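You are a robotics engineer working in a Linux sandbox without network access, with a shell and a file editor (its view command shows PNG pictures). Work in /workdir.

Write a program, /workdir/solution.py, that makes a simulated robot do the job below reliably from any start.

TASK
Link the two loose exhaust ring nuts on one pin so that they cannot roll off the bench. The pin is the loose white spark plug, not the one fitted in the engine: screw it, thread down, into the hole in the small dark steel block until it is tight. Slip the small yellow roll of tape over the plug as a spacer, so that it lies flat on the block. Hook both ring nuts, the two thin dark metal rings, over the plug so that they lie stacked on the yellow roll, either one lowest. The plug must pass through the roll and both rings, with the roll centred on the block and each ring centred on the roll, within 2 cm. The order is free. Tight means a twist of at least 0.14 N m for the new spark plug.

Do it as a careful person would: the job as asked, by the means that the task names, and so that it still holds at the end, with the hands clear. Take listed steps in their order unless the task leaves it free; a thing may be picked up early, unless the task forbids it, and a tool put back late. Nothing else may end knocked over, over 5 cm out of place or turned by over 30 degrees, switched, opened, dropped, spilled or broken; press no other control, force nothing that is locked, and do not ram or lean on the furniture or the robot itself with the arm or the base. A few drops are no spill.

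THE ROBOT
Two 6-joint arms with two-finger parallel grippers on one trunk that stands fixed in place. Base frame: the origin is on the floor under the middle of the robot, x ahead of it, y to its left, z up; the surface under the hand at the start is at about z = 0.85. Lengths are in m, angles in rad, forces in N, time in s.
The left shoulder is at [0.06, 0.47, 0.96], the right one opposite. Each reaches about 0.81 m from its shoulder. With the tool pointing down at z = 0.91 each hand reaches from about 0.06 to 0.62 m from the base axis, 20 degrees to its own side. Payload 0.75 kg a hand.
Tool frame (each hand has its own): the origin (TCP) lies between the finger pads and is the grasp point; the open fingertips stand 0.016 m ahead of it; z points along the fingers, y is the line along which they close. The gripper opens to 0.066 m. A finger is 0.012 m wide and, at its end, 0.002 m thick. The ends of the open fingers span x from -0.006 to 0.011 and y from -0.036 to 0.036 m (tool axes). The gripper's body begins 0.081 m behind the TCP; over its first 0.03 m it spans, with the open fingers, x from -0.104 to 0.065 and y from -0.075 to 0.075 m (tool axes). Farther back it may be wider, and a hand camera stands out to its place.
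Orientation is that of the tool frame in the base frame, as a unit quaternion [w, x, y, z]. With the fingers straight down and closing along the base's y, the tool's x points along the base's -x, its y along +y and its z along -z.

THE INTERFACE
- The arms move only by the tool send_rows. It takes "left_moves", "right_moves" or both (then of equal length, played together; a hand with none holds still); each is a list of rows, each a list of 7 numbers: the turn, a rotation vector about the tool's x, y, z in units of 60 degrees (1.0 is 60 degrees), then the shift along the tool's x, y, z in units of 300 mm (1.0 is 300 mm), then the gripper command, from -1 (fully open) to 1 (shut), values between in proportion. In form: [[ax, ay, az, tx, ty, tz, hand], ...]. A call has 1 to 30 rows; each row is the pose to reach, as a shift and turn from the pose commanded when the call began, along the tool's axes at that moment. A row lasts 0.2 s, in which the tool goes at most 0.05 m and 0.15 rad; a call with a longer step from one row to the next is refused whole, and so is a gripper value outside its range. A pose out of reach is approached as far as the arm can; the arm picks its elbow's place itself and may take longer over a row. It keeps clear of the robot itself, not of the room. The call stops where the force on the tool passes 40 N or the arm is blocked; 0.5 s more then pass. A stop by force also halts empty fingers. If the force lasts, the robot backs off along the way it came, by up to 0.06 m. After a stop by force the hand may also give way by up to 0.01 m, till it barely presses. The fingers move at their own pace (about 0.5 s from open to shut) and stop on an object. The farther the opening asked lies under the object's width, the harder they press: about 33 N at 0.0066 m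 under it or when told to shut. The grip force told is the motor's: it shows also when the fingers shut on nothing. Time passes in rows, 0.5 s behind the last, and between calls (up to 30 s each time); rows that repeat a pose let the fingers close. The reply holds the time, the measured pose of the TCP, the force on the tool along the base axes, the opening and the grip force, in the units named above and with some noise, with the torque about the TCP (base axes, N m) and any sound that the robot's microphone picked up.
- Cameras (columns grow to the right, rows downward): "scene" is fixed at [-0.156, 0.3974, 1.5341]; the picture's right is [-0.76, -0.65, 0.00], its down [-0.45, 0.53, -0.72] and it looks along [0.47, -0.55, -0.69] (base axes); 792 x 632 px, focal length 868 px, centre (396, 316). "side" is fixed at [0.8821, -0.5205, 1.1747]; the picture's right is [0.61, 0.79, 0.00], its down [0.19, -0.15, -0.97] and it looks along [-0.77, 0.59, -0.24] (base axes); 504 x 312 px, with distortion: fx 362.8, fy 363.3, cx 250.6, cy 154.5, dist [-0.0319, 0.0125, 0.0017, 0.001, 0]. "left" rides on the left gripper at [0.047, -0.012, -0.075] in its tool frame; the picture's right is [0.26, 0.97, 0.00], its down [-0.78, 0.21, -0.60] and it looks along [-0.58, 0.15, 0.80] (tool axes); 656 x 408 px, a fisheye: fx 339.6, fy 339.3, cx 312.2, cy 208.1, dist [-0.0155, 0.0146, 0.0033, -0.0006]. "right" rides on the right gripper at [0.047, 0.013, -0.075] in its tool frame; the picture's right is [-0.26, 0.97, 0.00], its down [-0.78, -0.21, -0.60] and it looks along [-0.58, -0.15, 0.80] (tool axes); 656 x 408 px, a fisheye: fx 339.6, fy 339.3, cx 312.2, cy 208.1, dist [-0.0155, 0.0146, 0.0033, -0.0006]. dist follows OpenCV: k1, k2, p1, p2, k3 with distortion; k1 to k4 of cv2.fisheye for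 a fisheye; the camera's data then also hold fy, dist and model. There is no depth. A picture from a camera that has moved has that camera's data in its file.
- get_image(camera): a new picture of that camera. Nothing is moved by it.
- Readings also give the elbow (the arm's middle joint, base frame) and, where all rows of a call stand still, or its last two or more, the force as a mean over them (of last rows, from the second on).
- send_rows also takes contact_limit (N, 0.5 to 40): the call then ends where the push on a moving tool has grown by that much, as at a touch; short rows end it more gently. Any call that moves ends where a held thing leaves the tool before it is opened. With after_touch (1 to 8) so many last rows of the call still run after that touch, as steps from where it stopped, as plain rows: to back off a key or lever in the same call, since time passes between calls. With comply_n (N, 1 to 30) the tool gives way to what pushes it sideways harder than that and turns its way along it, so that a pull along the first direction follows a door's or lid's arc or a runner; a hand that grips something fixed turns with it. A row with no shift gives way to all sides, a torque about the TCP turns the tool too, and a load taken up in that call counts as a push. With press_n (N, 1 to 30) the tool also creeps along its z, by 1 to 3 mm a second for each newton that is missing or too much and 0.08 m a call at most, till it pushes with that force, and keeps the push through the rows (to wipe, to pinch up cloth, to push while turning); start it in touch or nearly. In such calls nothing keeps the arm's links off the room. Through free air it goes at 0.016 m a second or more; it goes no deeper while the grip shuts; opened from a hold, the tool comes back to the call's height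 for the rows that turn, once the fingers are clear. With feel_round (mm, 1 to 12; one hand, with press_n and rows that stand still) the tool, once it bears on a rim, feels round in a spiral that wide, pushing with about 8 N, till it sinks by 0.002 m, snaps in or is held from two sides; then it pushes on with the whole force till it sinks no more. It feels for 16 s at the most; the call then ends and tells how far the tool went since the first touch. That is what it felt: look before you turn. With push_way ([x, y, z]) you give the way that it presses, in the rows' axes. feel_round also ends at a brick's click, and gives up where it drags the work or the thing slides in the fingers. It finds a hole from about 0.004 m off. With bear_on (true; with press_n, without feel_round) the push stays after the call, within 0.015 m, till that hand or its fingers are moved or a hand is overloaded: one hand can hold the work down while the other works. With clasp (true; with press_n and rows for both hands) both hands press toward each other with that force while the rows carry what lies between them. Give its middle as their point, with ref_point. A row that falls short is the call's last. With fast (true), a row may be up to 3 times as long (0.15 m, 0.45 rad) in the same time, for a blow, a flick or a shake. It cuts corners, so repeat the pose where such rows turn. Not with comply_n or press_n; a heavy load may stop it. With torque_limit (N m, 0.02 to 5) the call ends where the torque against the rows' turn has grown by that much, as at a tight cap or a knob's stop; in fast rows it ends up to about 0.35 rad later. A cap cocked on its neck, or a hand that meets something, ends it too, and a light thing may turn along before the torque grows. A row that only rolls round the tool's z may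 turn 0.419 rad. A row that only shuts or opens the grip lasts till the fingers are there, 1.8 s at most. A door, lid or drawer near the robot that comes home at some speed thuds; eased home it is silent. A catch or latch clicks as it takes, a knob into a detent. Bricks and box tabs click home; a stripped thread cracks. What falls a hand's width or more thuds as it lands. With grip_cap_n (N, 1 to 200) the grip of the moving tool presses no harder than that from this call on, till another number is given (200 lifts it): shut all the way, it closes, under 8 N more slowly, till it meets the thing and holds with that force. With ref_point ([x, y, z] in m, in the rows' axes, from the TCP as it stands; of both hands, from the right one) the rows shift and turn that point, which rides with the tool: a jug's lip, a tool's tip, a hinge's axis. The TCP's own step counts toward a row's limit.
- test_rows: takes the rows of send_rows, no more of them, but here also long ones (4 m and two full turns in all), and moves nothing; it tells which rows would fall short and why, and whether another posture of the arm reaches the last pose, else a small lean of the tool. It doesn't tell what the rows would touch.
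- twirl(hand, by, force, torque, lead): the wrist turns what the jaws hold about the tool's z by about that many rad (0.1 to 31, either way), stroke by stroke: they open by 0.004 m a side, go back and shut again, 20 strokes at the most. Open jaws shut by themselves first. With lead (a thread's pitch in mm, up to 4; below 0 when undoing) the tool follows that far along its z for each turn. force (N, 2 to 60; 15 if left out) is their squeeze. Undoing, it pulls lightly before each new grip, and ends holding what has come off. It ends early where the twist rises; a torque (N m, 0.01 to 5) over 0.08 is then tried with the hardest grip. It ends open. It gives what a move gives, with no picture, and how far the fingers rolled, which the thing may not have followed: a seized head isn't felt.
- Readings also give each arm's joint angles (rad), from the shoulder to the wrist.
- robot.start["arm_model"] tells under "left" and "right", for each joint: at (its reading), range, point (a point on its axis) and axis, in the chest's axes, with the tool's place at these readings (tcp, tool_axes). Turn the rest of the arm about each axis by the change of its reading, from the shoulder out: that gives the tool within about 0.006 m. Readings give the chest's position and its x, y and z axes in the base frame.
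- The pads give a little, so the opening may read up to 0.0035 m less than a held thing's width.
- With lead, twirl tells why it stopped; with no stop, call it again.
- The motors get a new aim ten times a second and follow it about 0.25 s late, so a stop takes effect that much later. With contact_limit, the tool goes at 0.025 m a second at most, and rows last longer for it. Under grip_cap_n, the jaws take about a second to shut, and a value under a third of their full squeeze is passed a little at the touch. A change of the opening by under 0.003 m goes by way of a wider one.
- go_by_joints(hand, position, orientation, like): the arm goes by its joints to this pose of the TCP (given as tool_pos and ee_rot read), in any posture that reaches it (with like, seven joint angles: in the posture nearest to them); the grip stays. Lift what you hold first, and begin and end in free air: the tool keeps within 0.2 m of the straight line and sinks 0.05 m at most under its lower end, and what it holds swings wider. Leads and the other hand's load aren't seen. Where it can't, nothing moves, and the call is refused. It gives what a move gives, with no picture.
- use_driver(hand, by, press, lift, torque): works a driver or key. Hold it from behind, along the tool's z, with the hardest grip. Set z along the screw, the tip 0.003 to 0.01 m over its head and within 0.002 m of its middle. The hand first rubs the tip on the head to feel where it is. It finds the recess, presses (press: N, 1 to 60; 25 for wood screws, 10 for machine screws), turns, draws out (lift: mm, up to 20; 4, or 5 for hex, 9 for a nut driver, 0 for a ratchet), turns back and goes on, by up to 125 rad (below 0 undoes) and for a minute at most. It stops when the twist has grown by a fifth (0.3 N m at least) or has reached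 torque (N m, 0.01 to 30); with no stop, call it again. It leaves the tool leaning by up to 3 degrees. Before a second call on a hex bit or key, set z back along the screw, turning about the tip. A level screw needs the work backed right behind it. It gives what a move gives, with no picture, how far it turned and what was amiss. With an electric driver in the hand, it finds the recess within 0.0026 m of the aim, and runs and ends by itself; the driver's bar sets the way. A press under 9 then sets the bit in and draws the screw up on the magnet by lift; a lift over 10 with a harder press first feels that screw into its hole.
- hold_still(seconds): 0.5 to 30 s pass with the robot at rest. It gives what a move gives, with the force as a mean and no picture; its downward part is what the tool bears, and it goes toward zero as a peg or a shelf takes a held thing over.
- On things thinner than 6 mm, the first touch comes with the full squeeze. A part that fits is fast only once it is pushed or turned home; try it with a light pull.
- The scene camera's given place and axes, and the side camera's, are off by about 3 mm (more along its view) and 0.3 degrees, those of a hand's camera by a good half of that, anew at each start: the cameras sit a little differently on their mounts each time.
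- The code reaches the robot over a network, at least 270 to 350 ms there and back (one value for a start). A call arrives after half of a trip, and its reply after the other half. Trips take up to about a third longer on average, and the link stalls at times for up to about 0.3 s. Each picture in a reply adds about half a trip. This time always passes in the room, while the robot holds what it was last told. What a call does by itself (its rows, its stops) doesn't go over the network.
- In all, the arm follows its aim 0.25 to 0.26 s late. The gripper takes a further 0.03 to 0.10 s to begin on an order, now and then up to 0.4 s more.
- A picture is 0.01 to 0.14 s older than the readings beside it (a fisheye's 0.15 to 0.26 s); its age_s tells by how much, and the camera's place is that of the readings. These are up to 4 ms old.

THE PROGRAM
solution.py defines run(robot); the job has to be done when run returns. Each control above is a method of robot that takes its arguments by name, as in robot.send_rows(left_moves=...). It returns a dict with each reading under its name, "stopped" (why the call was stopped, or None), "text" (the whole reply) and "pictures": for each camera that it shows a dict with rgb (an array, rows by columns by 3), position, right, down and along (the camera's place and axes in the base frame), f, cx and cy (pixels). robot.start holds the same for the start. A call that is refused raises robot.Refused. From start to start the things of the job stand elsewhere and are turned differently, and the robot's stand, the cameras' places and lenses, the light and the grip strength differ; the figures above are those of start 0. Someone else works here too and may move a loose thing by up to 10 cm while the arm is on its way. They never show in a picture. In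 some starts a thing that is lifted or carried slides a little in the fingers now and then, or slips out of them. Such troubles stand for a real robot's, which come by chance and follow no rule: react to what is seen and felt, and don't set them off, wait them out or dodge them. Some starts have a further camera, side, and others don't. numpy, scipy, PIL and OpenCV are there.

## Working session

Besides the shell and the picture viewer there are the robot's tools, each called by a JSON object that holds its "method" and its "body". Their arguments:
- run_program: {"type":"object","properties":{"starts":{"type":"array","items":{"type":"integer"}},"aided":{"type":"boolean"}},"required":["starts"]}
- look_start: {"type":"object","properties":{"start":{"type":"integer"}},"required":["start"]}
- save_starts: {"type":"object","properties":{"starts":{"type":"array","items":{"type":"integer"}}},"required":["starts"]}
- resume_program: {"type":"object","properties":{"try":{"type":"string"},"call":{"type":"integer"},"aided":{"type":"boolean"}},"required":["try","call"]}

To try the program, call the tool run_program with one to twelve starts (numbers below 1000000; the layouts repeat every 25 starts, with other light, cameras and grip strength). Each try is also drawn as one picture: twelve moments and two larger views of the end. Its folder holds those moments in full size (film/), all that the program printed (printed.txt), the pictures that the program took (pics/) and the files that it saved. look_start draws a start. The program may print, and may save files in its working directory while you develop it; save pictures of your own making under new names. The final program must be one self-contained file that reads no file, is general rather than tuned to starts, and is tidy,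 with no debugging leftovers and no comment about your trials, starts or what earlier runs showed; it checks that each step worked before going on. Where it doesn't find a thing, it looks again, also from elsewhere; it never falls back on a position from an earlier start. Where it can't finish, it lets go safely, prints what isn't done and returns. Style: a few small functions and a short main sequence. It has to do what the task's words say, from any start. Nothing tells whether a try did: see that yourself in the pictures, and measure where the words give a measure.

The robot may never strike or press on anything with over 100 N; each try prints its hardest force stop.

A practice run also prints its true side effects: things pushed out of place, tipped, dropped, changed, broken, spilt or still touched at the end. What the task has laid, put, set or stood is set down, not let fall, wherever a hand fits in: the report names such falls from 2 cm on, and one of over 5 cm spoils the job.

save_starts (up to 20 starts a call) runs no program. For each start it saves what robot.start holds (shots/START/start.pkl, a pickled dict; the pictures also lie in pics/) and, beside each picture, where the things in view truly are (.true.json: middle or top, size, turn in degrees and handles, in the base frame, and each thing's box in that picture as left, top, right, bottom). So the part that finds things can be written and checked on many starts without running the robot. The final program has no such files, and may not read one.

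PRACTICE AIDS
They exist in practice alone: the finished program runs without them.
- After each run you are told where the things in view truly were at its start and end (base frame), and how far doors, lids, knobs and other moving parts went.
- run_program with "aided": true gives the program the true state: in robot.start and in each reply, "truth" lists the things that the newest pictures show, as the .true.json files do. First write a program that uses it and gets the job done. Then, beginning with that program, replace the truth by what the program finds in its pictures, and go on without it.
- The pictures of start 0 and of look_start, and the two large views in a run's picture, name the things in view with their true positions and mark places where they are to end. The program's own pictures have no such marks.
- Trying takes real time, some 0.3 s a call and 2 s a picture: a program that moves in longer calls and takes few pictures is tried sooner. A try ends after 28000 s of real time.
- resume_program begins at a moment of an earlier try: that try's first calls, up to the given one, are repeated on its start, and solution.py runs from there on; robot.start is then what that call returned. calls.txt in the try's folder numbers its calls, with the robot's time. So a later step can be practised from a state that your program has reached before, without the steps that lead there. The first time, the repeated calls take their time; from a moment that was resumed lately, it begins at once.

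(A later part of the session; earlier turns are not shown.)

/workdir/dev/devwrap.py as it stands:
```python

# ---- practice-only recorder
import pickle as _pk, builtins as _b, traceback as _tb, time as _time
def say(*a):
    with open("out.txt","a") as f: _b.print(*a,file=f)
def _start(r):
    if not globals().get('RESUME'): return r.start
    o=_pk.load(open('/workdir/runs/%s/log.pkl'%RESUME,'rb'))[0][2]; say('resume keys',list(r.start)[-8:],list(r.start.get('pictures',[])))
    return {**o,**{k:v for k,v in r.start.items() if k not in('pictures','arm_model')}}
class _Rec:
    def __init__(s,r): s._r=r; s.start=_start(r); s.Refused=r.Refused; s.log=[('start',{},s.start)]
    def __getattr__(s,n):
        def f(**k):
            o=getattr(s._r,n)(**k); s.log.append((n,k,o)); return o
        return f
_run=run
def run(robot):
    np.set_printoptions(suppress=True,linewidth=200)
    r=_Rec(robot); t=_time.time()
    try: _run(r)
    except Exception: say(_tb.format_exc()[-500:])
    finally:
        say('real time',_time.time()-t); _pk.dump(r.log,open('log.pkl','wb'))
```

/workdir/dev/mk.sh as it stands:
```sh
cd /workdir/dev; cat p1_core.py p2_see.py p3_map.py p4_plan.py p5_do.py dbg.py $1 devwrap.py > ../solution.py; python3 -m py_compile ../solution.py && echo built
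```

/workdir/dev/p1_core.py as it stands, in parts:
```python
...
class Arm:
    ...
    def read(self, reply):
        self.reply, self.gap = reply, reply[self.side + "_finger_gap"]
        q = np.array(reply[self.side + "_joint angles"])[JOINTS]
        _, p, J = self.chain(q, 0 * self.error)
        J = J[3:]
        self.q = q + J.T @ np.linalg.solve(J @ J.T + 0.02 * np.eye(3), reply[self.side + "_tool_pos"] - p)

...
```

{"method": "resume_program", "body": {"try": "019_start9", "call": 27, "aided": true}}

```text
start 9: the program ran to its end; ended at 763 s after 343 calls; force stops 0; side effects: none; picture: runs/022_start9/film.png
truly, at the start (base frame, m): spark plug stand middle [0.346, -0.005, 0.861], turned 79.0 degrees; insulating tape middle [0.485, -0.025, 0.859], turned 52.0 degrees; exhaust ring nut middle [0.286, 0.105, 0.854], turned -19.0 degrees; exhaust ring nut middle [0.317, 0.19, 0.855], turned 142.0 degrees; new spark plug middle [0.34, -0.1, 0.887], turned -90.0 degrees; air box cover middle [0.397, 0.338, 1.079], turned -91.0 degrees; black air filter middle [0.396, 0.337, 1.068], turned -91.0 degrees; oil filler cap middle [0.456, 0.278, 1.029], turned -90.0 degrees; drive sprocket middle [0.339, 0.307, 0.929], turned to 0.0 degrees (shut 0.0, open 360.0); sale page middle [0.424, -0.215, 0.85], its own corners [[0.276, -0.068, 0.85], [0.272, -0.357, 0.854], [0.571, -0.363, 0.85], [0.576, -0.073, 0.85]], 100% lying open; yellow-edged page middle [0.407, 0.239, 0.85], its own corners [[0.29, 0.391, 0.85], [0.274, 0.101, 0.85], [0.523, 0.087, 0.85], [0.54, 0.377, 0.85]], 100% lying open; gear lever middle [0.316, 0.325, 0.865], turned to -0.0 degrees (shut 0.0, open 24.0); moped engine middle [0.425, 0.37, 0.953], turned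 -90.0 degrees; flywheel middle [0.341, 0.419, 0.924], turned to 0.4 degrees (shut 0.0, open 360.0); advert page middle [0.387, 0.34, 0.85], its own corners [[0.246, 0.458, 0.85], [0.239, 0.233, 0.853], [0.528, 0.222, 0.85], [0.536, 0.447, 0.85]], 100% lying open; black saddle middle [0.612, 0.105, 0.986], turned -91.0 degrees
truly, at the end (base frame, m): spark plug stand middle [0.344, -0.008, 0.861], turned 63.0 degrees; insulating tape middle [0.345, -0.006, 0.881], turned 34.0 degrees; exhaust ring nut middle [0.345, -0.01, 0.895], turned -41.0 degrees; exhaust ring nut middle [0.347, -0.009, 0.904], turned 131.0 degrees; air box cover middle [0.397, 0.338, 1.079], turned -91.0 degrees; black air filter middle [0.396, 0.337, 1.068], turned -91.0 degrees; drive sprocket middle [0.339, 0.307, 0.929], turned to 0.0 degrees (shut 0.0, open 360.0); gear lever middle [0.316, 0.325, 0.865], turned to -0.0 degrees (shut 0.0, open 24.0); oil filler cap middle [0.456, 0.278, 1.029], turned -90.0 degrees; moped engine middle [0.425, 0.37, 0.953], turned -90.0 degrees; advert page middle [0.387, 0.34, 0.85], its own corners [[0.246, 0.458, 0.85], [0.239, 0.233, 0.853], [0.528, 0.223, 0.85], [0.536, 0.447, 0.85]], 100% lying open; sale page middle [0.426, -0.222, 0.85], its own corners [[0.274, -0.079, 0.85], [0.278, -0.369, 0.854], [0.578, -0.366, 0.85], [0.574, -0.076, 0.85]], 100% lying open; yellow-edged page middle [0.407, 0.239, 0.85], its own corners [[0.29, 0.391, 0.85], [0.274, 0.101, 0.85], [0.524, 0.087, 0.85], [0.54, 0.377, 0.85]], 100% lying open; brake arm middle [0.562, 0.393, 1.033], turned to -0.0 degrees (shut 0.0, open 25.0)
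truly, parts that move: drive sprocket turns from 0 (shut) to 360 (open) degrees: 0 at the start, 0 to 0 on the way, 0 at the end; gear lever turns from 0 (shut) to 24 (open) degrees: -0 at the start, -0 to -0 on the way, -0 at the end; flywheel turns from 0 (shut) to 360 (open) degrees: 0.4 at the start, 0.4 to 0.4 on the way, 0.4 at the end; yellow latch turns from 0 (shut) to 80 (open) degrees: -0 at the start, -0 to -0 on the way, -0 at the end; left red clip turns from 0 (shut) to 80 (open) degrees: -0 at the start, -0 to -0 on the way, -0 at the end; right red clip turns from 0 (shut) to 80 (open) degrees: -0 at the start, -0 to -0 on the way, -0 at the end; brake arm turns from 0 (shut) to 25 (open) degrees: -0 at the start, -0 to -0 on the way, -0 at the end; tool box lid turns from 0 (shut) to 100 (open) degrees: -0 at the start, -0 to -0 on the way, -0 at the end
Done.
```

```bash
cd /workdir/dev; cat > sh.sh <<'E'
# usage: sh.sh RUN [from-line]
sed 's/array//g; s/np.float64//g; s/  */ /g' ../runs/$1/out.txt | grep -v "stroke t\|pivot" | tail -n +${2:-1} | cut -c1-${3:-170}
E
sh sh.sh 022_start9; grep "stroke t" ../runs/022_start9/out.txt | sed -n '1,3p;$p' ; grep "stroke t" ../runs/022_start9/out.txt | awk '{printf "%s ",$6}'
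```

```text
resume keys ['right_joint angles', 'right_elbow', "left joints allow a turn about the tool's z of", 'chest position', 'chest axes', 'truth', 'pictures', 'arm_model'] []
calibrated 0.3846281489744055 cross 77
 search block [(([ 0.3427, -0.0042, 0.85 ]), ([0., 0.]), (0.87))]
 search tape [(([ 0.4818, -0.0242, 0.85 ]), ([0., 0.]), (0.8))]
 search ring [(([0.313 , 0.1894, 0.85 ]), ([0., 0.]), (0.83))]
 search ring [(([0.2829, 0.1048, 0.85 ]), ([0., 0.]), (0.67))]
 search plug [(([0.3082, 0.2986, 0.85 ]), ([0., 0.]), (0.39)), (([ 0.3491, -0.0722, 0.872 ]), ([0., 0.]), (0.21))]
 search fallen plug [(([ 0.35 , -0.0593, 0.8501]), ([66., 10.]), (0.46)), (([ 0.3344, -0.0727, 0.872 ]), ([-108., 10.]), (0.47)), (([ 0.3389, -0.0676, 0.8593]), ([-99., -
 choice take the fallen plug cost 5.8 ['left', (81, -25), (-75, 46)]
 confirm fallen plug [1. 0.4 0. ] 0.56 far [ 1. -0. 1.] 0.56 
 gripped t 176.6 miss [-0.1 0.8 -0.7] [ 0.2 -0.1 -0.2] gap 0.0099
 hold [([ 1.7, 0.6, -0.9]), ([-0., 1., 0.]), (0.44)] [([ 1.8, 0.5, -1.2]), ([-0., 1., 0.]), (0.43)] 0.0099
 pressed [-0.11 2.47 -8.02] 0 [1.3, -0.8, 3.5]
 pressed [ -1.13 1.48 -10.45] 0 [1.3, 1.4, 4.6]
 pressed [ 0.58 1.33 -5.87] 0 [11.4, -17.1, -2.5]
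 pressed [ 0.37 1.84 -9.34] 0 [2.5, -2.9, 5.6]
 pressed [-1.2 0.54 -4.96] 0 [9.6, -17.8, -3.7]
 pressed [-0.45 2.9 -9.01] 0 [-1.2, 2.8, 4.1]
 pressed [-1.51 1.4 -5.81] 0 [9.4, -19.2, -4.4]
 pressed [-0.16 1.41 -5.47] 0 [0.8, 1.3, 5.7]
 pressed [ 0.98 0.45 -0.39] 0 [-3.3, 6.7, 6.1]
 pressed [ 1.87 -1.46 4.42] 0 [6.4, -8.6, 11.0]
 choice take the plug cost 0.2 ['right', (52, 10), 10]
 confirm plug [ 0.3 -1.1 0. ] 0.50 far [ 0. -1. 0.] 0.50 
 gripped t 223.5 miss [0.6 1.8 0.4] [ 0.3 -0.1 -0.1] gap 0.0211
 choice bring the plug to the block cost 0.1 [(59, 10)]
 hold [([ 0.2, -0.2, -0.4]), ([ 1., 0., -0.]), (0.38)] [([-0.8, 0.7, -3.3]), ([-0., 1., 0.]), (0.4)] 0.0211
 confirm block [-0.9 -0.2 0. ] 0.63 far [-1. -0. 0.] 0.63 
 pressed [ 0.08 0.35 -0.61] 0 [6.1, 11.6, 17.0]
 pressed [0.04 0.22 0.1 ] 0 [-4.2, -7.3, 7.2]
 over hole [ 0.21 -0.3 3.21]
 truth [('stand', [0.346, -0.005, 0.861], 79.0, 0), ('plug', [0.345, -0.005, 0.912], 131.0, 1)]
 pressed [ 0.74 -1.11 -1.94] 0 [4.3, 8.3, 16.0]
 truth [('stand', [0.346, -0.005, 0.861], 79.0, 0), ('plug', [0.346, -0.005, 0.907], 117.0, 0)]
 choice turn the plug cost 1.3 ['right', (119, 0), (-1, 0)]
 choice look at the block cost 0.8 [(109, 20), (49, 20)]
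 travel right bow 2 risk 10.0
 confirm plug [-0.1 0.9 0. ] 0.66 far [-0. 1. 0.] 0.66 
 choice turn the plug cost 1.3 [(119, 0), (-1, 0)]
 travel right bow 3 risk 13.2
 truth [('stand', [0.344, -0.007, 0.861], 63.0, 0), ('plug', [0.344, -0.007, 0.894], 101.0, 0)]
 choice look at the block cost 0.8 [(109, 20), (49, 20)]
 travel right bow 3 risk 9.7
 confirm plug [0.3 0.5 0. ] 0.60 far [0. 1. 0.] 0.60 
 seat 1.5
 choice take the tape cost 2.5 ['right', (77, 30), 30]
 confirm tape [-0.7 -0.4 0. ] 0.63 far [-1. -0. 0.] 0.63 
 gripped t 605.7 miss [0.4 0.5 0.7] [ 0.2 -0.3 0.4] gap 0.0605
 choice look at the block cost 0.7 [(99, 20), (39, 20)]
 hold [([ 0.2, 0.7, -0.1]), ([ 0., -0., -0.]), (0.51)] [([0.1, 0.7, 0.1]), ([-0., -0., 0.]), (0.51)] 0.0605
 hold [([-0.1, -0.1, 0.2]), ([-0., -0., 0.]), (0.48)] [([-0.2, -0.1, 0.5]), ([-0., -0., 0.]), (0.48)] 0.0605
 confirm plug [0. 0.4 0. ] 0.63 far [0. 0. 0.] 0.63 
 choice bring the tape to the block cost 0.7 [(59, 30)]
 hold [([-0.1, 0. , 0.2]), ([ 0., -0., -0.]), (0.51)] [([-0.2, 0. , 0.3]), ([ 0., -0., -0.]), (0.51)] 0.0605
 truth [('stand', [0.344, -0.008, 0.861], 63.0, 0), ('tape', [0.346, -0.007, 0.947], 34.0, 1), ('plug', [0.344, -0.008, 0.894], 101.0, 0)]
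 truth [('stand', [0.344, -0.008, 0.861], 63.0, 0), ('tape', [0.346, -0.007, 0.882], 34.0, 1), ('plug', [0.344, -0.008, 0.894], 101.0, 0)]
 choice look at the block cost 0.7 [(99, 20), (39, 20)]
 confirm plug [0.5 0.1 0. ] 0.59 far [0. 0. 0.] 0.59 
 stacked [-0.6 0.9 0.1] 0.60 next level 0.34
 choice take the ring cost 0.3 ['left', (-39, 10), 10]
 confirm ring [ 0.2 -0.1 0. ] 0.50 far [ 0. -0. 0.] 0.50 
 gripped t 658.5 miss [-1.1 0.3 -0.4] [0.1 0.3 0. ] gap 0.0415
 choice look at the block cost 0.7 [(-49, 20), (-109, 20)]
 hold [([ 1.5, -0.2, -0.2]), ([ 1., 0., -0.]), (0.6)] [([1.1, 0.2, 0.9]), ([ 1., -0., -0.]), (0.59)] 0.0415
 hold [([-0.3, -0.1, -0. ]), ([-1., 1., 0.]), (0.38)] [([-0.2, -0.1, -0.1]), ([-0., 1., 0.]), (0.38)] 0.0415
 confirm plug [ 0.5 -1.2 0. ] 0.65 far [ 0. -1. 0.] 0.65 
 choice bring the ring to the block cost 0.1 [(-59, 10)]
 hold [([ 0.4, 0. , -0.1]), ([ 1., -0., -0.]), (0.46)] [([0.2, 0.1, 0.2]), ([ 1., -1., -0.]), (0.46)] 0.0415
 truth [('stand', [0.344, -0.008, 0.861], 63.0, 0), ('tape', [0.345, -0.006, 0.881], 34.0, 0), ('nut', [0.346, -0.009, 0.942], -40.0, 2), ('plug', [0.344, -0.008, 0.894],
 truth [('stand', [0.344, -0.008, 0.861], 63.0, 0), ('tape', [0.345, -0.006, 0.881], 34.0, 0), ('nut', [0.345, -0.009, 0.896], -40.0, 2), ('plug', [0.344, -0.008, 0.894],
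 choice look at the block cost 0.7 [(-49, 20), (-109, 20)]
 confirm plug [ 0.1 -0.1 0. ] 0.65 far [ 0. -0. 0.] 0.65 
 stacked [-0.9 -2.6 -0.1] 0.48 next level 0.40
 choice take the ring cost 5.0 ['right', (49, 45), 45]
 confirm ring [0.1 1.7 0. ] 0.64 far [0. 2. 0.] 0.64 
 gripped t 721.6 miss [-3.5 0.3 -1.5] [0. 0.3 0.5] gap 0.0422
 choice look at the block cost 0.7 [(99, 20), (39, 20)]
 hold [([ 2.6, 0.1, -0.6]), ([ 0., 0., -0.]), (0.55)] [([ 2.2, -0.1, 0.2]), ([ 0., 0., -0.]), (0.55)] 0.0422
 hold [([ 0.3, 0.1, -0.1]), ([ 0., 0., -0.]), (0.52)] [([ 0.2, -0. , 0.1]), ([ 0., 0., -0.]), (0.52)] 0.0422
 confirm plug [-1.5 0.8 0. ] 0.62 far [-2. 1. 0.] 0.62 
 choice bring the ring to the block cost 2.3 [(39, 45)]
 hold [([0.1, 0.3, 0.1]), ([-1., 0., 1.]), (0.46)] [([-0.2, 0.2, 0.4]), ([-0., -1., 0.]), (0.46)] 0.0422
 truth [('stand', [0.344, -0.008, 0.861], 63.0, 0), ('tape', [0.345, -0.006, 0.881], 34.0, 0), ('nut', [0.345, -0.01, 0.895], -41.0, 0), ('nut', [0.344, -0.008, 0.944], 1
 truth [('stand', [0.344, -0.008, 0.861], 63.0, 0), ('tape', [0.345, -0.006, 0.881], 34.0, 0), ('nut', [0.345, -0.01, 0.895], -41.0, 0), ('nut', [0.345, -0.009, 0.906], 1
 choice look at the block cost 0.7 [(99, 20), (39, 20)]
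 confirm plug [-0.4 0. 0. ] 0.56 far [-0. -0. 0.] 0.56 
 stacked [ 1.6 -2.5 0. ] 0.40 next level 0.30
real time 1623.1152613162994
   stroke t 269.2 z 12.5 0.02 0.0189 [ 0.2 -0.2 -0.1] [-3.7, -10.7, 11.8]
   stroke t 270.8 z 12.5 0.05 0.0189 [ 0.2 -0.1 -0.2] [-6.5, -10.9, 12.5]
   stroke t 272.2 z 12.5 0.05 0.0189 [ 0.3 -0.1 -0.3] [-0.5, -2.3, 15.1]
   stroke t 577.7 z 0.0 0.34 0.0201 [-0.3 -0.7 -2.1] [-8.9, -16.8, 9.2]
0.02 0.05 0.05 0.04 -0.01 0.07 0.04 0.06 0.05 -0.01 0.05 0.04 0.03 0.04 0.04 0.08 0.05 0.08 0.02 0.04 0.03 0.01 0.06 0.0 -0.01 0.04 -0.01 0.03 0.03 0.06 0.01 0.03 0.01 0.04 0.0 0.02 0.02 0.03 0.02 0.04 0.06 0.03 0.03 0.01 0.04 0.08 0.03 0.04 0.03 0.01 0.07 0.07 0.03 0.03 0.05 0.02 0.03 0.02 0.01 0.07 0.03 0.04 0.04 0.08 0.24 0.3 0.34 
```

```bash
cd /workdir/dev; python3 - <<'E'
s=open('devwrap.py').read()
s=s.replace("o=getattr(s._r,n)(**k);","t=_time.time(); o=getattr(s._r,n)(**k); _T[n]=_T.get(n,0)+_time.time()-t;")
s=s.replace("class _Rec:","_T={}\nclass _Rec:")
s=s.replace("say('real time',_time.time()-t)","say('real time',round(_time.time()-t),{k:round(v) for k,v in _T.items()},'cpu',round(_time.process_time()))")
open('devwrap.py','w').write(s)
E
sh mk.sh
```

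```text
built
```

{"method": "run_program", "body": {"starts": [52,54,82,58,60,63,65,66], "aided": true}}

```text
start 52: the program ran to its end; ended at 648 s after 310 calls; force stops 0; side effects: none; picture: runs/023_start52/film.png
truly, at the start (base frame, m): spark plug stand middle [0.346, -0.046, 0.861], turned 75.0 degrees; insulating tape middle [0.511, -0.258, 0.86], turned -134.0 degrees; exhaust ring nut middle [0.34, 0.064, 0.855], turned 106.0 degrees; exhaust ring nut middle [0.366, 0.14, 0.855], turned 142.0 degrees; new spark plug middle [0.39, -0.15, 0.887], turned -90.0 degrees; drive sprocket middle [0.389, 0.257, 0.929], turned to 0.0 degrees (shut 0.0, open 360.0); black air filter middle [0.446, 0.287, 1.068], turned -91.0 degrees; air box cover middle [0.447, 0.288, 1.079], turned -91.0 degrees; sale page middle [0.474, -0.265, 0.85], its own corners [[0.326, -0.118, 0.85], [0.322, -0.407, 0.854], [0.621, -0.413, 0.85], [0.626, -0.123, 0.85]], 100% lying open; oil filler cap middle [0.506, 0.228, 1.029], turned -90.0 degrees; gear lever middle [0.366, 0.275, 0.865], turned to -0.0 degrees (shut 0.0, open 24.0); yellow-edged page middle [0.457, 0.189, 0.85], its own corners [[0.34, 0.341, 0.85], [0.324, 0.052, 0.85], [0.573, 0.037, 0.85], [0.59, 0.327, 0.85]], 100% lying open; moped engine middle [0.475, 0.32, 0.953], turned -90.0 degrees; flywheel middle [0.391, 0.369, 0.924], turned to 0.4 degrees (shut 0.0, open 360.0); advert page middle [0.437, 0.29, 0.85], its own corners [[0.296, 0.408, 0.85], [0.289, 0.183, 0.853], [0.578, 0.173, 0.85], [0.586, 0.397, 0.85]], 100% lying open; right red clip middle [0.721, -0.249, 0.954], turned to -0.0 degrees (shut 0.0, open 80.0)
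truly, at the end (base frame, m): spark plug stand middle [0.347, -0.046, 0.861], turned 65.0 degrees; insulating tape middle [0.344, -0.048, 0.881], turned -110.0 degrees; exhaust ring nut middle [0.347, -0.048, 0.895], turned 78.0 degrees; exhaust ring nut middle [0.346, -0.045, 0.904], turned 152.0 degrees; air box cover middle [0.447, 0.288, 1.079], turned -91.0 degrees; black air filter middle [0.446, 0.287, 1.068], turned -91.0 degrees; drive sprocket middle [0.389, 0.257, 0.929], turned to 0.0 degrees (shut 0.0, open 360.0); gear lever middle [0.366, 0.275, 0.865], turned to -0.0 degrees (shut 0.0, open 24.0); moped engine middle [0.475, 0.32, 0.953], turned -90.0 degrees; oil filler cap middle [0.506, 0.228, 1.029], turned -90.0 degrees; sale page middle [0.474, -0.265, 0.85], its own corners [[0.326, -0.118, 0.85], [0.322, -0.408, 0.854], [0.621, -0.413, 0.85], [0.626, -0.123, 0.85]], 100% lying open; advert page middle [0.437, 0.29, 0.85], its own corners [[0.296, 0.408, 0.85], [0.289, 0.183, 0.853], [0.578, 0.173, 0.85], [0.586, 0.397, 0.85]], 100% lying open; new spark plug middle [0.347, -0.046, 0.894], turned -86.0 degrees
truly, parts that move: drive sprocket turns from 0 (shut) to 360 (open) degrees: 0 at the start, 0 to 0 on the way, 0 at the end; gear lever turns from 0 (shut) to 24 (open) degrees: -0 at the start, -0 to -0 on the way, -0 at the end; flywheel turns from 0 (shut) to 360 (open) degrees: 0.4 at the start, 0.4 to 0.4 on the way, 0.4 at the end; right red clip turns from 0 (shut) to 80 (open) degrees: -0 at the start, -0 to -0 on the way, -0 at the end; brake arm turns from 0 (shut) to 25 (open) degrees: -0 at the start, -0 to -0 on the way, -0 at the end; yellow latch turns from 0 (shut) to 80 (open) degrees: -0 at the start, -0 to -0 on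 the way, -0 at the end; left red clip turns from 0 (shut) to 80 (open) degrees: -0 at the start, -0 to -0 on the way, -0 at the end; tool box lid turns from 0 (shut) to 100 (open) degrees: -0 at the start, -0 to -0 on the way, -0 at the end
Done.

start 54: the program ran to its end; ended at 678 s after 308 calls; force stops 0; side effects: none; picture: runs/023_start54/film.png
truly, at the start (base frame, m): spark plug stand middle [0.343, -0.132, 0.861], turned 26.0 degrees; insulating tape middle [0.534, -0.261, 0.86], turned -91.0 degrees; exhaust ring nut middle [0.286, -0.033, 0.855], turned -167.0 degrees; exhaust ring nut middle [0.316, 0.04, 0.855], turned 142.0 degrees; old spark plug middle [0.423, 0.436, 0.969], turned -84.0 degrees; new spark plug middle [0.34, -0.25, 0.887], turned -90.0 degrees; air box cover middle [0.397, 0.188, 1.079], turned -91.0 degrees; rusty footrest bar middle [0.382, 0.427, 0.859], turned -90.0 degrees; flywheel middle [0.341, 0.269, 0.924], turned to 0.4 degrees (shut 0.0, open 360.0); black air filter middle [0.396, 0.187, 1.068], turned -91.0 degrees; sale page middle [0.424, -0.365, 0.85], its own corners [[0.276, -0.218, 0.85], [0.271, -0.507, 0.854], [0.571, -0.513, 0.85], [0.576, -0.223, 0.85]], 100% lying open; headline page middle [0.463, 0.396, 0.85], its own corners [[0.303, 0.568, 0.852], [0.258, 0.282, 0.85], [0.623, 0.224, 0.85], [0.668, 0.51, 0.854]], 100% lying open; moped engine middle [0.425, 0.22, 0.953], turned -90.0 degrees; brake arm middle [0.562, 0.243, 1.033], turned to -0.0 degrees (shut 0.0, open 25.0); right red clip middle [0.671, -0.349, 0.954], turned to -0.0 degrees (shut 0.0, open 80.0); drive sprocket middle [0.339, 0.157, 0.929], turned to 0.0 degrees (shut 0.0, open 360.0)
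truly, at the end (base frame, m): spark plug stand middle [0.34, -0.14, 0.861], turned -45.0 degrees; insulating tape middle [0.341, -0.14, 0.881], turned -45.0 degrees; exhaust ring nut middle [0.341, -0.14, 0.895], turned -145.0 degrees; exhaust ring nut middle [0.341, -0.141, 0.904], turned 172.0 degrees; air box cover middle [0.397, 0.188, 1.079], turned -91.0 degrees; black air filter middle [0.396, 0.187, 1.068], turned -91.0 degrees; flywheel middle [0.341, 0.269, 0.924], turned to 0.4 degrees (shut 0.0, open 360.0); old spark plug middle [0.423, 0.436, 0.969], turned -84.0 degrees; drive sprocket middle [0.339, 0.157, 0.929], turned to 0.0 degrees (shut 0.0, open 360.0); sale page middle [0.424, -0.365, 0.85], its own corners [[0.276, -0.218, 0.85], [0.272, -0.508, 0.854], [0.571, -0.513, 0.85], [0.576, -0.223, 0.85]], 100% lying open; moped engine middle [0.425, 0.22, 0.953], turned -90.0 degrees; new spark plug middle [0.34, -0.14, 0.894], turned -156.0 degrees; gear lever middle [0.316, 0.175, 0.865], turned to -0.0 degrees (shut 0.0, open 24.0); rusty footrest bar middle [0.382, 0.427, 0.859], turned -90.0 degrees; oil filler cap middle [0.456, 0.128, 1.029], turned -90.0 degrees; advert page middle [0.387, 0.19, 0.85], its own corners [[0.246, 0.308, 0.85], [0.239, 0.083, 0.853], [0.528, 0.073, 0.85], [0.536, 0.297, 0.85]], 100% lying open
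truly, parts that move: flywheel turns from 0 (shut) to 360 (open) degrees: 0.4 at the start, 0.4 to 0.4 on the way, 0.4 at the end; brake arm turns from 0 (shut) to 25 (open) degrees: -0 at the start, -0 to -0 on the way, -0 at the end; right red clip turns from 0 (shut) to 80 (open) degrees: -0 at the start, -0 to -0 on the way, -0 at the end; drive sprocket turns from 0 (shut) to 360 (open) degrees: 0 at the start, 0 to 0 on the way, 0 at the end; gear lever turns from 0 (shut) to 24 (open) degrees: -0 at the start, -0 to -0 on the way, -0 at the end; left red clip turns from 0 (shut) to 80 (open) degrees: -0 at the start, -0 to -0 on the way, -0 at the end; yellow latch turns from 0 (shut) to 80 (open) degrees: -0 at the start, -0 to -0 on the way, -0 at the end; clear organiser cover turns from 0 (shut) to 85 (open) degrees: -0 at the start, -0 to -0 on the way, -0 at the end
Done.

start 82: the program ran to its end; ended at 647 s after 312 calls; force stops 0; side effects: none; picture: runs/023_start82/film.png
truly, at the start (base frame, m): spark plug stand middle [0.354, -0.159, 0.861], turned 121.0 degrees; insulating tape middle [0.58, -0.272, 0.86], turned 167.0 degrees; exhaust ring nut middle [0.375, -0.051, 0.855], turned -78.0 degrees; exhaust ring nut middle [0.29, -0.024, 0.855], turned -48.0 degrees; old spark plug middle [0.423, 0.436, 0.969], turned -84.0 degrees; rusty footrest bar middle [0.382, 0.427, 0.859], turned -90.0 degrees; headline page middle [0.463, 0.396, 0.85], its own corners [[0.303, 0.568, 0.852], [0.258, 0.282, 0.85], [0.623, 0.224, 0.85], [0.668, 0.51, 0.854]], 100% lying open; flywheel middle [0.341, 0.269, 0.924], turned to 0.4 degrees (shut 0.0, open 360.0); moped engine middle [0.425, 0.22, 0.953], turned -90.0 degrees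; brake arm middle [0.562, 0.244, 1.033], turned to -0.0 degrees (shut 0.0, open 25.0); black air filter middle [0.396, 0.187, 1.068], turned -91.0 degrees; air box cover middle [0.397, 0.188, 1.079], turned -91.0 degrees; front wheel middle [0.622, 0.294, 1.029], turned -90.0 degrees; new spark plug middle [0.34, -0.25, 0.887], turned -90.0 degrees; drive sprocket middle [0.339, 0.157, 0.929], turned to 0.0 degrees (shut 0.0, open 360.0); advert page middle [0.387, 0.19, 0.85], its own corners [[0.246, 0.308, 0.85], [0.239, 0.083, 0.853], [0.528, 0.073, 0.85], [0.536, 0.297, 0.85]], 100% lying open
truly, at the end (base frame, m): spark plug stand middle [0.353, -0.161, 0.861], turned 102.0 degrees; insulating tape middle [0.354, -0.161, 0.881], turned -149.0 degrees; exhaust ring nut middle [0.352, -0.16, 0.904], turned -138.0 degrees; exhaust ring nut middle [0.35, -0.161, 0.895], turned -34.0 degrees; air box cover middle [0.397, 0.188, 1.079], turned -91.0 degrees; black air filter middle [0.396, 0.187, 1.068], turned -91.0 degrees; flywheel middle [0.341, 0.269, 0.924], turned to 0.4 degrees (shut 0.0, open 360.0); old spark plug middle [0.423, 0.436, 0.969], turned -84.0 degrees; sale page middle [0.424, -0.365, 0.85], its own corners [[0.276, -0.218, 0.85], [0.272, -0.507, 0.854], [0.571, -0.513, 0.85], [0.576, -0.223, 0.85]], 100% lying open; drive sprocket middle [0.339, 0.157, 0.929], turned to 0.0 degrees (shut 0.0, open 360.0); new spark plug middle [0.353, -0.161, 0.894], turned -142.0 degrees; moped engine middle [0.425, 0.22, 0.953], turned -90.0 degrees; gear lever middle [0.316, 0.175, 0.865], turned to -0.0 degrees (shut 0.0, open 24.0); rusty footrest bar middle [0.382, 0.427, 0.859], turned -90.0 degrees; oil filler cap middle [0.456, 0.128, 1.029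], turned -90.0 degrees; advert page middle [0.387, 0.19, 0.85], its own corners [[0.246, 0.308, 0.85], [0.239, 0.083, 0.853], [0.528, 0.073, 0.85], [0.536, 0.297, 0.85]], 100% lying open
truly, parts that move: flywheel turns from 0 (shut) to 360 (open) degrees: 0.4 at the start, 0.4 to 0.4 on the way, 0.4 at the end; brake arm turns from 0 (shut) to 25 (open) degrees: -0 at the start, -0 to -0 on the way, -0 at the end; drive sprocket turns from 0 (shut) to 360 (open) degrees: 0 at the start, 0 to 0 on the way, 0 at the end; gear lever turns from 0 (shut) to 24 (open) degrees: -0 at the start, -0 to -0 on the way, -0 at the end; left red clip turns from 0 (shut) to 80 (open) degrees: -0 at the start, -0 to -0 on the way, -0 at the end; yellow latch turns from 0 (shut) to 80 (open) degrees: -0 at the start, -0 to -0 on the way, -0 at the end; right red clip turns from 0 (shut) to 80 (open) degrees: -0 at the start, -0 to -0 on the way, -0 at the end; clear organiser cover turns from 0 (shut) to 85 (open) degrees: -0 at the start, -0 to -0 on the way, -0 at the end
Done.

start 58: the program ran to its end; ended at 673 s after 292 calls; force stops 0; side effects: none; picture: runs/023_start58/film.png
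truly, at the start (base frame, m): spark plug stand middle [0.408, -0.035, 0.861], turned -78.0 degrees; insulating tape middle [0.519, -0.093, 0.86], turned 72.0 degrees; exhaust ring nut middle [0.349, 0.063, 0.855], turned -106.0 degrees; exhaust ring nut middle [0.366, 0.14, 0.855], turned 142.0 degrees; new spark plug middle [0.39, -0.15, 0.887], turned -90.0 degrees; air box cover middle [0.447, 0.288, 1.079], turned -91.0 degrees; black air filter middle [0.446, 0.287, 1.068], turned -91.0 degrees; drive sprocket middle [0.389, 0.257, 0.929], turned to 0.0 degrees (shut 0.0, open 360.0); oil filler cap middle [0.506, 0.228, 1.029], turned -90.0 degrees; sale page middle [0.474, -0.265, 0.85], its own corners [[0.326, -0.118, 0.85], [0.322, -0.407, 0.854], [0.621, -0.413, 0.85], [0.626, -0.123, 0.85]], 100% lying open; gear lever middle [0.366, 0.275, 0.865], turned to -0.0 degrees (shut 0.0, open 24.0); yellow-edged page middle [0.457, 0.189, 0.85], its own corners [[0.34, 0.341, 0.85], [0.324, 0.051, 0.85], [0.573, 0.037, 0.85], [0.59, 0.327, 0.85]], 100% lying open; flywheel middle [0.391, 0.369, 0.924], turned to 0.4 degrees (shut 0.0, open 360.0); moped engine middle [0.475, 0.32, 0.953], turned -90.0 degrees; advert page middle [0.437, 0.29, 0.85], its own corners [[0.296, 0.408, 0.85], [0.289, 0.183, 0.853], [0.578, 0.173, 0.85], [0.586, 0.397, 0.85]], 100% lying open; black saddle middle [0.661, 0.055, 0.986], turned -91.0 degrees
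truly, at the end (base frame, m): spark plug stand middle [0.404, -0.059, 0.861], turned -105.0 degrees; insulating tape middle [0.406, -0.058, 0.881], turned 41.0 degrees; exhaust ring nut middle [0.405, -0.059, 0.895], turned -88.0 degrees; exhaust ring nut middle [0.405, -0.06, 0.904], turned 178.0 degrees; air box cover middle [0.447, 0.288, 1.079], turned -91.0 degrees; black air filter middle [0.446, 0.287, 1.068], turned -91.0 degrees; flywheel middle [0.391, 0.369, 0.924], turned to 0.4 degrees (shut 0.0, open 360.0); drive sprocket middle [0.389, 0.257, 0.929], turned to 0.0 degrees (shut 0.0, open 360.0); gear lever middle [0.366, 0.275, 0.865], turned to -0.0 degrees (shut 0.0, open 24.0); moped engine middle [0.475, 0.32, 0.953], turned -90.0 degrees; oil filler cap middle [0.506, 0.228, 1.029], turned -90.0 degrees; sale page middle [0.474, -0.265, 0.85], its own corners [[0.326, -0.118, 0.85], [0.322, -0.408, 0.854], [0.622, -0.413, 0.85], [0.626, -0.123, 0.85]], 100% lying open; advert page middle [0.437, 0.29, 0.85], its own corners [[0.296, 0.408, 0.85], [0.289, 0.183, 0.853], [0.578, 0.173, 0.85], [0.586, 0.397, 0.85]], 100% lying open; rusty footrest bar middle [0.432, 0.527, 0.859], turned -90.0 degrees
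truly, parts that move: drive sprocket turns from 0 (shut) to 360 (open) degrees: 0 at the start, 0 to 0 on the way, 0 at the end; gear lever turns from 0 (shut) to 24 (open) degrees: -0 at the start, -0 to -0 on the way, -0 at the end; flywheel turns from 0 (shut) to 360 (open) degrees: 0.4 at the start, 0.4 to 0.4 on the way, 0.4 at the end; brake arm turns from 0 (shut) to 25 (open) degrees: -0 at the start, -0 to -0 on the way, -0 at the end; yellow latch turns from 0 (shut) to 80 (open) degrees: -0 at the start, -0 to -0 on the way, -0 at the end; left red clip turns from 0 (shut) to 80 (open) degrees: -0 at the start, -0 to -0 on the way, -0 at the end; right red clip turns from 0 (shut) to 80 (open) degrees: -0 at the start, -0 to -0 on the way, -0 at the end; tool box lid turns from 0 (shut) to 100 (open) degrees: -0 at the start, -0 to -0 on the way, -0 at the end
Done.

start 60: the program ran to its end; ended at 661 s after 299 calls; force stops 0; side effects: saddle tipped; picture: runs/023_start60/film.png
truly, at the start (base frame, m): spark plug stand middle [0.362, -0.031, 0.861], turned 106.0 degrees; insulating tape middle [0.464, -0.001, 0.859], turned -92.0 degrees; exhaust ring nut middle [0.328, 0.097, 0.855], turned 167.0 degrees; exhaust ring nut middle [0.316, 0.14, 0.855], turned 142.0 degrees; new spark plug middle [0.34, -0.15, 0.887], turned -90.0 degrees; black air filter middle [0.396, 0.287, 1.068], turned -91.0 degrees; drive sprocket middle [0.339, 0.257, 0.929], turned to 0.0 degrees (shut 0.0, open 360.0); air box cover middle [0.397, 0.288, 1.079], turned -91.0 degrees; oil filler cap middle [0.456, 0.228, 1.029], turned -90.0 degrees; yellow-edged page middle [0.407, 0.189, 0.85], its own corners [[0.29, 0.341, 0.85], [0.274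, 0.051, 0.85], [0.523, 0.037, 0.85], [0.54, 0.327, 0.85]], 100% lying open; gear lever middle [0.316, 0.275, 0.865], turned to -0.0 degrees (shut 0.0, open 24.0); moped engine middle [0.425, 0.32, 0.953], turned -90.0 degrees; advert page middle [0.387, 0.29, 0.85], its own corners [[0.246, 0.408, 0.85], [0.239, 0.183, 0.853], [0.528, 0.173, 0.85], [0.536, 0.397, 0.85]], 100% lying open; flywheel middle [0.341, 0.369, 0.924], turned to 0.4 degrees (shut 0.0, open 360.0); sale page middle [0.424, -0.265, 0.85], its own corners [[0.276, -0.118, 0.85], [0.272, -0.407, 0.854], [0.571, -0.413, 0.85], [0.576, -0.123, 0.85]], 100% lying open; black saddle middle [0.627, 0.056, 0.986], turned -81.0 degrees
truly, at the end (base frame, m): spark plug stand middle [0.357, -0.039, 0.861], turned 14.0 degrees; insulating tape middle [0.357, -0.038, 0.881], turned -70.0 degrees; exhaust ring nut middle [0.358, -0.039, 0.895], turned 159.0 degrees; exhaust ring nut middle [0.358, -0.039, 0.904], turned 158.0 degrees; air box cover middle [0.397, 0.288, 1.079], turned -91.0 degrees; black air filter middle [0.396, 0.287, 1.068], turned -91.0 degrees; flywheel middle [0.341, 0.369, 0.924], turned to 0.4 degrees (shut 0.0, open 360.0); drive sprocket middle [0.339, 0.257, 0.929], turned to 0.0 degrees (shut 0.0, open 360.0); gear lever middle [0.316, 0.275, 0.865], turned to -0.0 degrees (shut 0.0, open 24.0); oil filler cap middle [0.456, 0.228, 1.029], turned -90.0 degrees; moped engine middle [0.425, 0.32, 0.953], turned -90.0 degrees; sale page middle [0.424, -0.265, 0.85], its own corners [[0.276, -0.118, 0.85], [0.272, -0.408, 0.854], [0.571, -0.413, 0.85], [0.576, -0.123, 0.85]], 100% lying open; advert page middle [0.387, 0.29, 0.85], its own corners [[0.246, 0.408, 0.85], [0.239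, 0.183, 0.853], [0.528, 0.173, 0.85], [0.536, 0.397, 0.85]], 100% lying open; rusty footrest bar middle [0.382, 0.527, 0.859], turned -90.0 degrees; brake arm middle [0.562, 0.343, 1.033], turned to -0.0 degrees (shut 0.0, open 25.0); yellow-edged page middle [0.407, 0.189, 0.85], its own corners [[0.29, 0.341, 0.85], [0.274, 0.052, 0.85], [0.523, 0.037, 0.85], [0.54, 0.327, 0.85]], 100% lying open
truly, parts that move: drive sprocket turns from 0 (shut) to 360 (open) degrees: 0 at the start, 0 to 0 on the way, 0 at the end; gear lever turns from 0 (shut) to 24 (open) degrees: -0 at the start, -0 to -0 on the way, -0 at the end; flywheel turns from 0 (shut) to 360 (open) degrees: 0.4 at the start, 0.4 to 0.4 on the way, 0.4 at the end; brake arm turns from 0 (shut) to 25 (open) degrees: -0 at the start, -0 to -0 on the way, -0 at the end; yellow latch turns from 0 (shut) to 80 (open) degrees: -0 at the start, -0 to -0 on the way, -0 at the end; right red clip turns from 0 (shut) to 80 (open) degrees: -0 at the start, -0 to -0 on the way, -0 at the end; left red clip turns from 0 (shut) to 80 (open) degrees: -0 at the start, -0 to -0 on the way, -0 at the end
Done.

start 63: the program ran to its end; ended at 677 s after 300 calls; force stops 0; side effects: none; picture: runs/023_start63/film.png
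truly, at the start (base frame, m): spark plug stand middle [0.329, -0.114, 0.861], turned -31.0 degrees; insulating tape middle [0.503, -0.304, 0.86], turned 21.0 degrees; exhaust ring nut middle [0.328, -0.003, 0.855], turned 167.0 degrees; exhaust ring nut middle [0.316, 0.04, 0.855], turned 142.0 degrees; old spark plug middle [0.423, 0.436, 0.969], turned -84.0 degrees; new spark plug middle [0.34, -0.25, 0.887], turned -90.0 degrees; rusty footrest bar middle [0.382, 0.427, 0.859], turned -90.0 degrees; flywheel middle [0.341, 0.269, 0.924], turned to 0.4 degrees (shut 0.0, open 360.0); air box cover middle [0.397, 0.188, 1.079], turned -91.0 degrees; black air filter middle [0.396, 0.187, 1.068], turned -91.0 degrees; headline page middle [0.463, 0.396, 0.85], its own corners [[0.303, 0.568, 0.852], [0.258, 0.282, 0.85], [0.623, 0.224, 0.85], [0.668, 0.51, 0.854]], 100% lying open; moped engine middle [0.425, 0.22, 0.953], turned -90.0 degrees; sale page middle [0.424, -0.365, 0.85], its own corners [[0.276, -0.218, 0.85], [0.271, -0.507, 0.854], [0.571, -0.513, 0.85], [0.576, -0.223, 0.85]], 100% lying open; brake arm middle [0.562, 0.243, 1.033], turned to -0.0 degrees (shut 0.0, open 25.0); drive sprocket middle [0.339, 0.157, 0.929], turned to 0.0 degrees (shut 0.0, open 360.0); front wheel middle [0.622, 0.294, 1.029], turned -90.0 degrees
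truly, at the end (base frame, m): spark plug stand middle [0.327, -0.119, 0.861], turned -94.0 degrees; insulating tape middle [0.328, -0.119, 0.881], turned 43.0 degrees; exhaust ring nut middle [0.328, -0.121, 0.895], turned 150.0 degrees; exhaust ring nut middle [0.328, -0.12, 0.904], turned 139.0 degrees; air box cover middle [0.397, 0.188, 1.079], turned -91.0 degrees; black air filter middle [0.396, 0.187, 1.068], turned -91.0 degrees; flywheel middle [0.341, 0.269, 0.924], turned to 0.4 degrees (shut 0.0, open 360.0); old spark plug middle [0.423, 0.436, 0.969], turned -84.0 degrees; sale page middle [0.424, -0.365, 0.85], its own corners [[0.276, -0.218, 0.85], [0.272, -0.508, 0.854], [0.572, -0.513, 0.85], [0.576, -0.223, 0.85]], 100% lying open; drive sprocket middle [0.339, 0.157, 0.929], turned to 0.0 degrees (shut 0.0, open 360.0); moped engine middle [0.425, 0.22, 0.953], turned -90.0 degrees; rusty footrest bar middle [0.382, 0.427, 0.859], turned -90.0 degrees; new spark plug middle [0.327, -0.119, 0.894], turned -144.0 degrees; gear lever middle [0.316, 0.175, 0.865], turned to -0.0 degrees (shut 0.0, open 24.0); oil filler cap middle [0.456, 0.128, 1.029], turned -90.0 degrees; advert page middle [0.387, 0.19, 0.85], its own corners [[0.246, 0.308, 0.85], [0.239, 0.083, 0.853], [0.528, 0.073, 0.85], [0.536, 0.297, 0.85]], 100% lying open
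truly, parts that move: flywheel turns from 0 (shut) to 360 (open) degrees: 0.4 at the start, 0.4 to 0.4 on the way, 0.4 at the end; brake arm turns from 0 (shut) to 25 (open) degrees: -0 at the start, -0 to -0 on the way, -0 at the end; drive sprocket turns from 0 (shut) to 360 (open) degrees: 0 at the start, 0 to 0 on the way, 0 at the end; gear lever turns from 0 (shut) to 24 (open) degrees: -0 at the start, -0 to -0 on the way, -0 at the end; left red clip turns from 0 (shut) to 80 (open) degrees: -0 at the start, -0 to -0 on the way, -0 at the end; yellow latch turns from 0 (shut) to 80 (open) degrees: -0 at the start, -0 to -0 on the way, -0 at the end; right red clip turns from 0 (shut) to 80 (open) degrees: -0 at the start, -0 to -0 on the way, -0 at the end; clear organiser cover turns from 0 (shut) to 85 (open) degrees: -0 at the start, -0 to -0 on the way, -0 at the end
Done.

start 65: the program ran to its end; ended at 705 s after 351 calls; force stops 0; side effects: none; picture: runs/023_start65/film.png
truly, at the start (base frame, m): spark plug stand middle [0.334, -0.137, 0.861], turned 110.0 degrees; insulating tape middle [0.455, -0.162, 0.859], turned 2.0 degrees; exhaust ring nut middle [0.328, -0.003, 0.855], turned 167.0 degrees; exhaust ring nut middle [0.316, 0.04, 0.855], turned 142.0 degrees; black air filter middle [0.396, 0.187, 1.068], turned -91.0 degrees; air box cover middle [0.397, 0.188, 1.079], turned -91.0 degrees; drive sprocket middle [0.339, 0.157, 0.929], turned to 0.0 degrees (shut 0.0, open 360.0); new spark plug middle [0.34, -0.25, 0.887], turned -90.0 degrees; oil filler cap middle [0.456, 0.128, 1.029], turned -90.0 degrees; gear lever middle [0.316, 0.175, 0.865], turned to -0.0 degrees (shut 0.0, open 24.0); yellow-edged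 page middle [0.407, 0.089, 0.85], its own corners [[0.29, 0.241, 0.85], [0.274, -0.048, 0.85], [0.523, -0.063, 0.85], [0.54, 0.227, 0.85]], 100% lying open; moped engine middle [0.425, 0.22, 0.953], turned -90.0 degrees; sale page middle [0.424, -0.365, 0.85], its own corners [[0.276, -0.218, 0.85], [0.272, -0.507, 0.854], [0.571, -0.513, 0.85], [0.576, -0.223, 0.85]], 100% lying open; flywheel middle [0.341, 0.269, 0.924], turned to 0.4 degrees (shut 0.0, open 360.0); advert page middle [0.387, 0.19, 0.85], its own corners [[0.246, 0.308, 0.85], [0.239, 0.083, 0.853], [0.528, 0.073, 0.85], [0.536, 0.297, 0.85]], 100% lying open; brake arm middle [0.562, 0.244, 1.033], turned to -0.0 degrees (shut 0.0, open 25.0)
truly, at the end (base frame, m): spark plug stand middle [0.332, -0.14, 0.861], turned 107.0 degrees; insulating tape middle [0.332, -0.139, 0.881], turned -75.0 degrees; exhaust ring nut middle [0.333, -0.14, 0.895], turned 137.0 degrees; exhaust ring nut middle [0.333, -0.14, 0.904], turned 176.0 degrees; air box cover middle [0.397, 0.188, 1.079], turned -91.0 degrees; black air filter middle [0.396, 0.187, 1.068], turned -91.0 degrees; flywheel middle [0.341, 0.269, 0.924], turned to 0.4 degrees (shut 0.0, open 360.0); sale page middle [0.424, -0.365, 0.85], its own corners [[0.276, -0.218, 0.85], [0.272, -0.508, 0.854], [0.572, -0.513, 0.85], [0.576, -0.223, 0.85]], 100% lying open; drive sprocket middle [0.339, 0.157, 0.929], turned to 0.0 degrees (shut 0.0, open 360.0); new spark plug middle [0.332, -0.14, 0.894], turned -76.0 degrees; moped engine middle [0.425, 0.22, 0.953], turned -90.0 degrees; gear lever middle [0.316, 0.175, 0.865], turned to -0.0 degrees (shut 0.0, open 24.0); rusty footrest bar middle [0.382, 0.427, 0.859], turned -90.0 degrees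; oil filler cap middle [0.456, 0.128, 1.029], turned -90.0 degrees; advert page middle [0.387, 0.19, 0.85], its own corners [[0.246, 0.308, 0.85], [0.239, 0.083, 0.853], [0.528, 0.073, 0.85], [0.536, 0.297, 0.85]], 100% lying open; headline page middle [0.463, 0.396, 0.85], its own corners [[0.303, 0.568, 0.852], [0.258, 0.282, 0.85], [0.623, 0.224, 0.85], [0.668, 0.51, 0.854]], 100% lying open
truly, parts that move: drive sprocket turns from 0 (shut) to 360 (open) degrees: 0 at the start, 0 to 0 on the way, 0 at the end; gear lever turns from 0 (shut) to 24 (open) degrees: -0 at the start, -0 to -0 on the way, -0 at the end; flywheel turns from 0 (shut) to 360 (open) degrees: 0.4 at the start, 0.4 to 0.4 on the way, 0.4 at the end; brake arm turns from 0 (shut) to 25 (open) degrees: -0 at the start, -0 to -0 on the way, -0 at the end; left red clip turns from 0 (shut) to 80 (open) degrees: -0 at the start, -0 to -0 on the way, -0 at the end; right red clip turns from 0 (shut) to 80 (open) degrees: -0 at the start, -0 to -0 on the way, -0 at the end; yellow latch turns from 0 (shut) to 80 (open) degrees: -0 at the start, -0 to -0 on the way, -0 at the end; clear organiser cover turns from 0 (shut) to 85 (open) degrees: -0 at the start, -0 to -0 on the way, -0 at the end
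Setback: the two hands' pictures have too little in common
Done.

start 66: the program ran to its end; ended at 1038 s after 497 calls; force stops 0; side effects: plug stand was pushed out of place; picture: runs/023_start66/film.png
truly, at the start (base frame, m): spark plug stand middle [0.421, -0.026, 0.861], turned -129.0 degrees; insulating tape middle [0.426, -0.214, 0.86], turned -66.0 degrees; exhaust ring nut middle [0.289, 0.05, 0.854], turned 11.0 degrees; exhaust ring nut middle [0.295, 0.127, 0.855], turned -99.0 degrees; new spark plug middle [0.34, -0.15, 0.887], turned -90.0 degrees; air box cover middle [0.397, 0.288, 1.079], turned -91.0 degrees; black air filter middle [0.396, 0.287, 1.068], turned -91.0 degrees; oil filler cap middle [0.456, 0.228, 1.029], turned -90.0 degrees; drive sprocket middle [0.339, 0.257, 0.929], turned to 0.0 degrees (shut 0.0, open 360.0); yellow-edged page middle [0.407, 0.189, 0.85], its own corners [[0.29, 0.341, 0.85], [0.274, 0.051, 0.85], [0.523, 0.037, 0.85], [0.54, 0.327, 0.85]], 100% lying open; gear lever middle [0.316, 0.275, 0.865], turned to -0.0 degrees (shut 0.0, open 24.0); sale page middle [0.424, -0.265, 0.85], its own corners [[0.276, -0.118, 0.85], [0.272, -0.407, 0.854], [0.571, -0.413, 0.85], [0.576, -0.123, 0.85]], 100% lying open; moped engine middle [0.425, 0.32, 0.953], turned -90.0 degrees; flywheel middle [0.341, 0.369, 0.924], turned to 0.4 degrees (shut 0.0, open 360.0); advert page middle [0.387, 0.29, 0.85], its own corners [[0.246, 0.408, 0.85], [0.239, 0.183, 0.853], [0.528, 0.173, 0.85], [0.536, 0.397, 0.85]], 100% lying open; black saddle middle [0.61, 0.055, 0.986], turned -91.0 degrees
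truly, at the end (base frame, m): spark plug stand middle [0.369, -0.119, 0.861], turned 171.0 degrees; insulating tape middle [0.37, -0.118, 0.881], turned -29.0 degrees; exhaust ring nut middle [0.37, -0.119, 0.895], turned -17.0 degrees; exhaust ring nut middle [0.372, -0.119, 0.904], turned -114.0 degrees; air box cover middle [0.397, 0.288, 1.079], turned -91.0 degrees; black air filter middle [0.396, 0.287, 1.068], turned -91.0 degrees; flywheel middle [0.341, 0.369, 0.924], turned to 0.4 degrees (shut 0.0, open 360.0); drive sprocket middle [0.339, 0.257, 0.929], turned to 0.0 degrees (shut 0.0, open 360.0); gear lever middle [0.316, 0.275, 0.865], turned to -0.0 degrees (shut 0.0, open 24.0); oil filler cap middle [0.456, 0.228, 1.029], turned -90.0 degrees; moped engine middle [0.425, 0.32, 0.953], turned -90.0 degrees; sale page middle [0.446, -0.3, 0.85], its own corners [[0.25, -0.228, 0.85], [0.368, -0.493, 0.854], [0.642, -0.372, 0.85], [0.524, -0.107, 0.85]], 100% lying open; advert page middle [0.387, 0.29, 0.85], its own corners [[0.246, 0.408, 0.85], [0.239, 0.183, 0.853], [0.528, 0.173, 0.85], [0.536, 0.397, 0.85]], 100% lying open; new spark plug middle [0.369, -0.119, 0.894], turned -142.0 degrees; rusty footrest bar middle [0.382, 0.527, 0.859], turned -90.0 degrees; yellow-edged page middle [0.407, 0.189, 0.85], its own corners [[0.29, 0.341, 0.85], [0.273, 0.052, 0.85], [0.523, 0.037, 0.85], [0.54, 0.327, 0.85]], 100% lying open
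truly, parts that move: drive sprocket turns from 0 (shut) to 360 (open) degrees: 0 at the start, 0 to 0 on the way, 0 at the end; gear lever turns from 0 (shut) to 24 (open) degrees: -0 at the start, -0 to -0 on the way, -0 at the end; flywheel turns from 0 (shut) to 360 (open) degrees: 0.4 at the start, 0.4 to 0.4 on the way, 0.4 at the end; right red clip turns from 0 (shut) to 80 (open) degrees: -0 at the start, -0 to -0 on the way, -0 at the end; left red clip turns from 0 (shut) to 80 (open) degrees: -0 at the start, -0 to -0 on the way, -0 at the end; yellow latch turns from 0 (shut) to 80 (open) degrees: -0 at the start, -0 to -0 on the way, -0 at the end; tool box lid turns from 0 (shut) to 100 (open) degrees: -0 at the start, -0 to -0 on the way, -0 at the end; clear organiser cover turns from 0 (shut) to 85 (open) degrees: -0 at the start, -0 to -0 on the way, -0 at the end
Setback: the plug is not where it was
Done.
```

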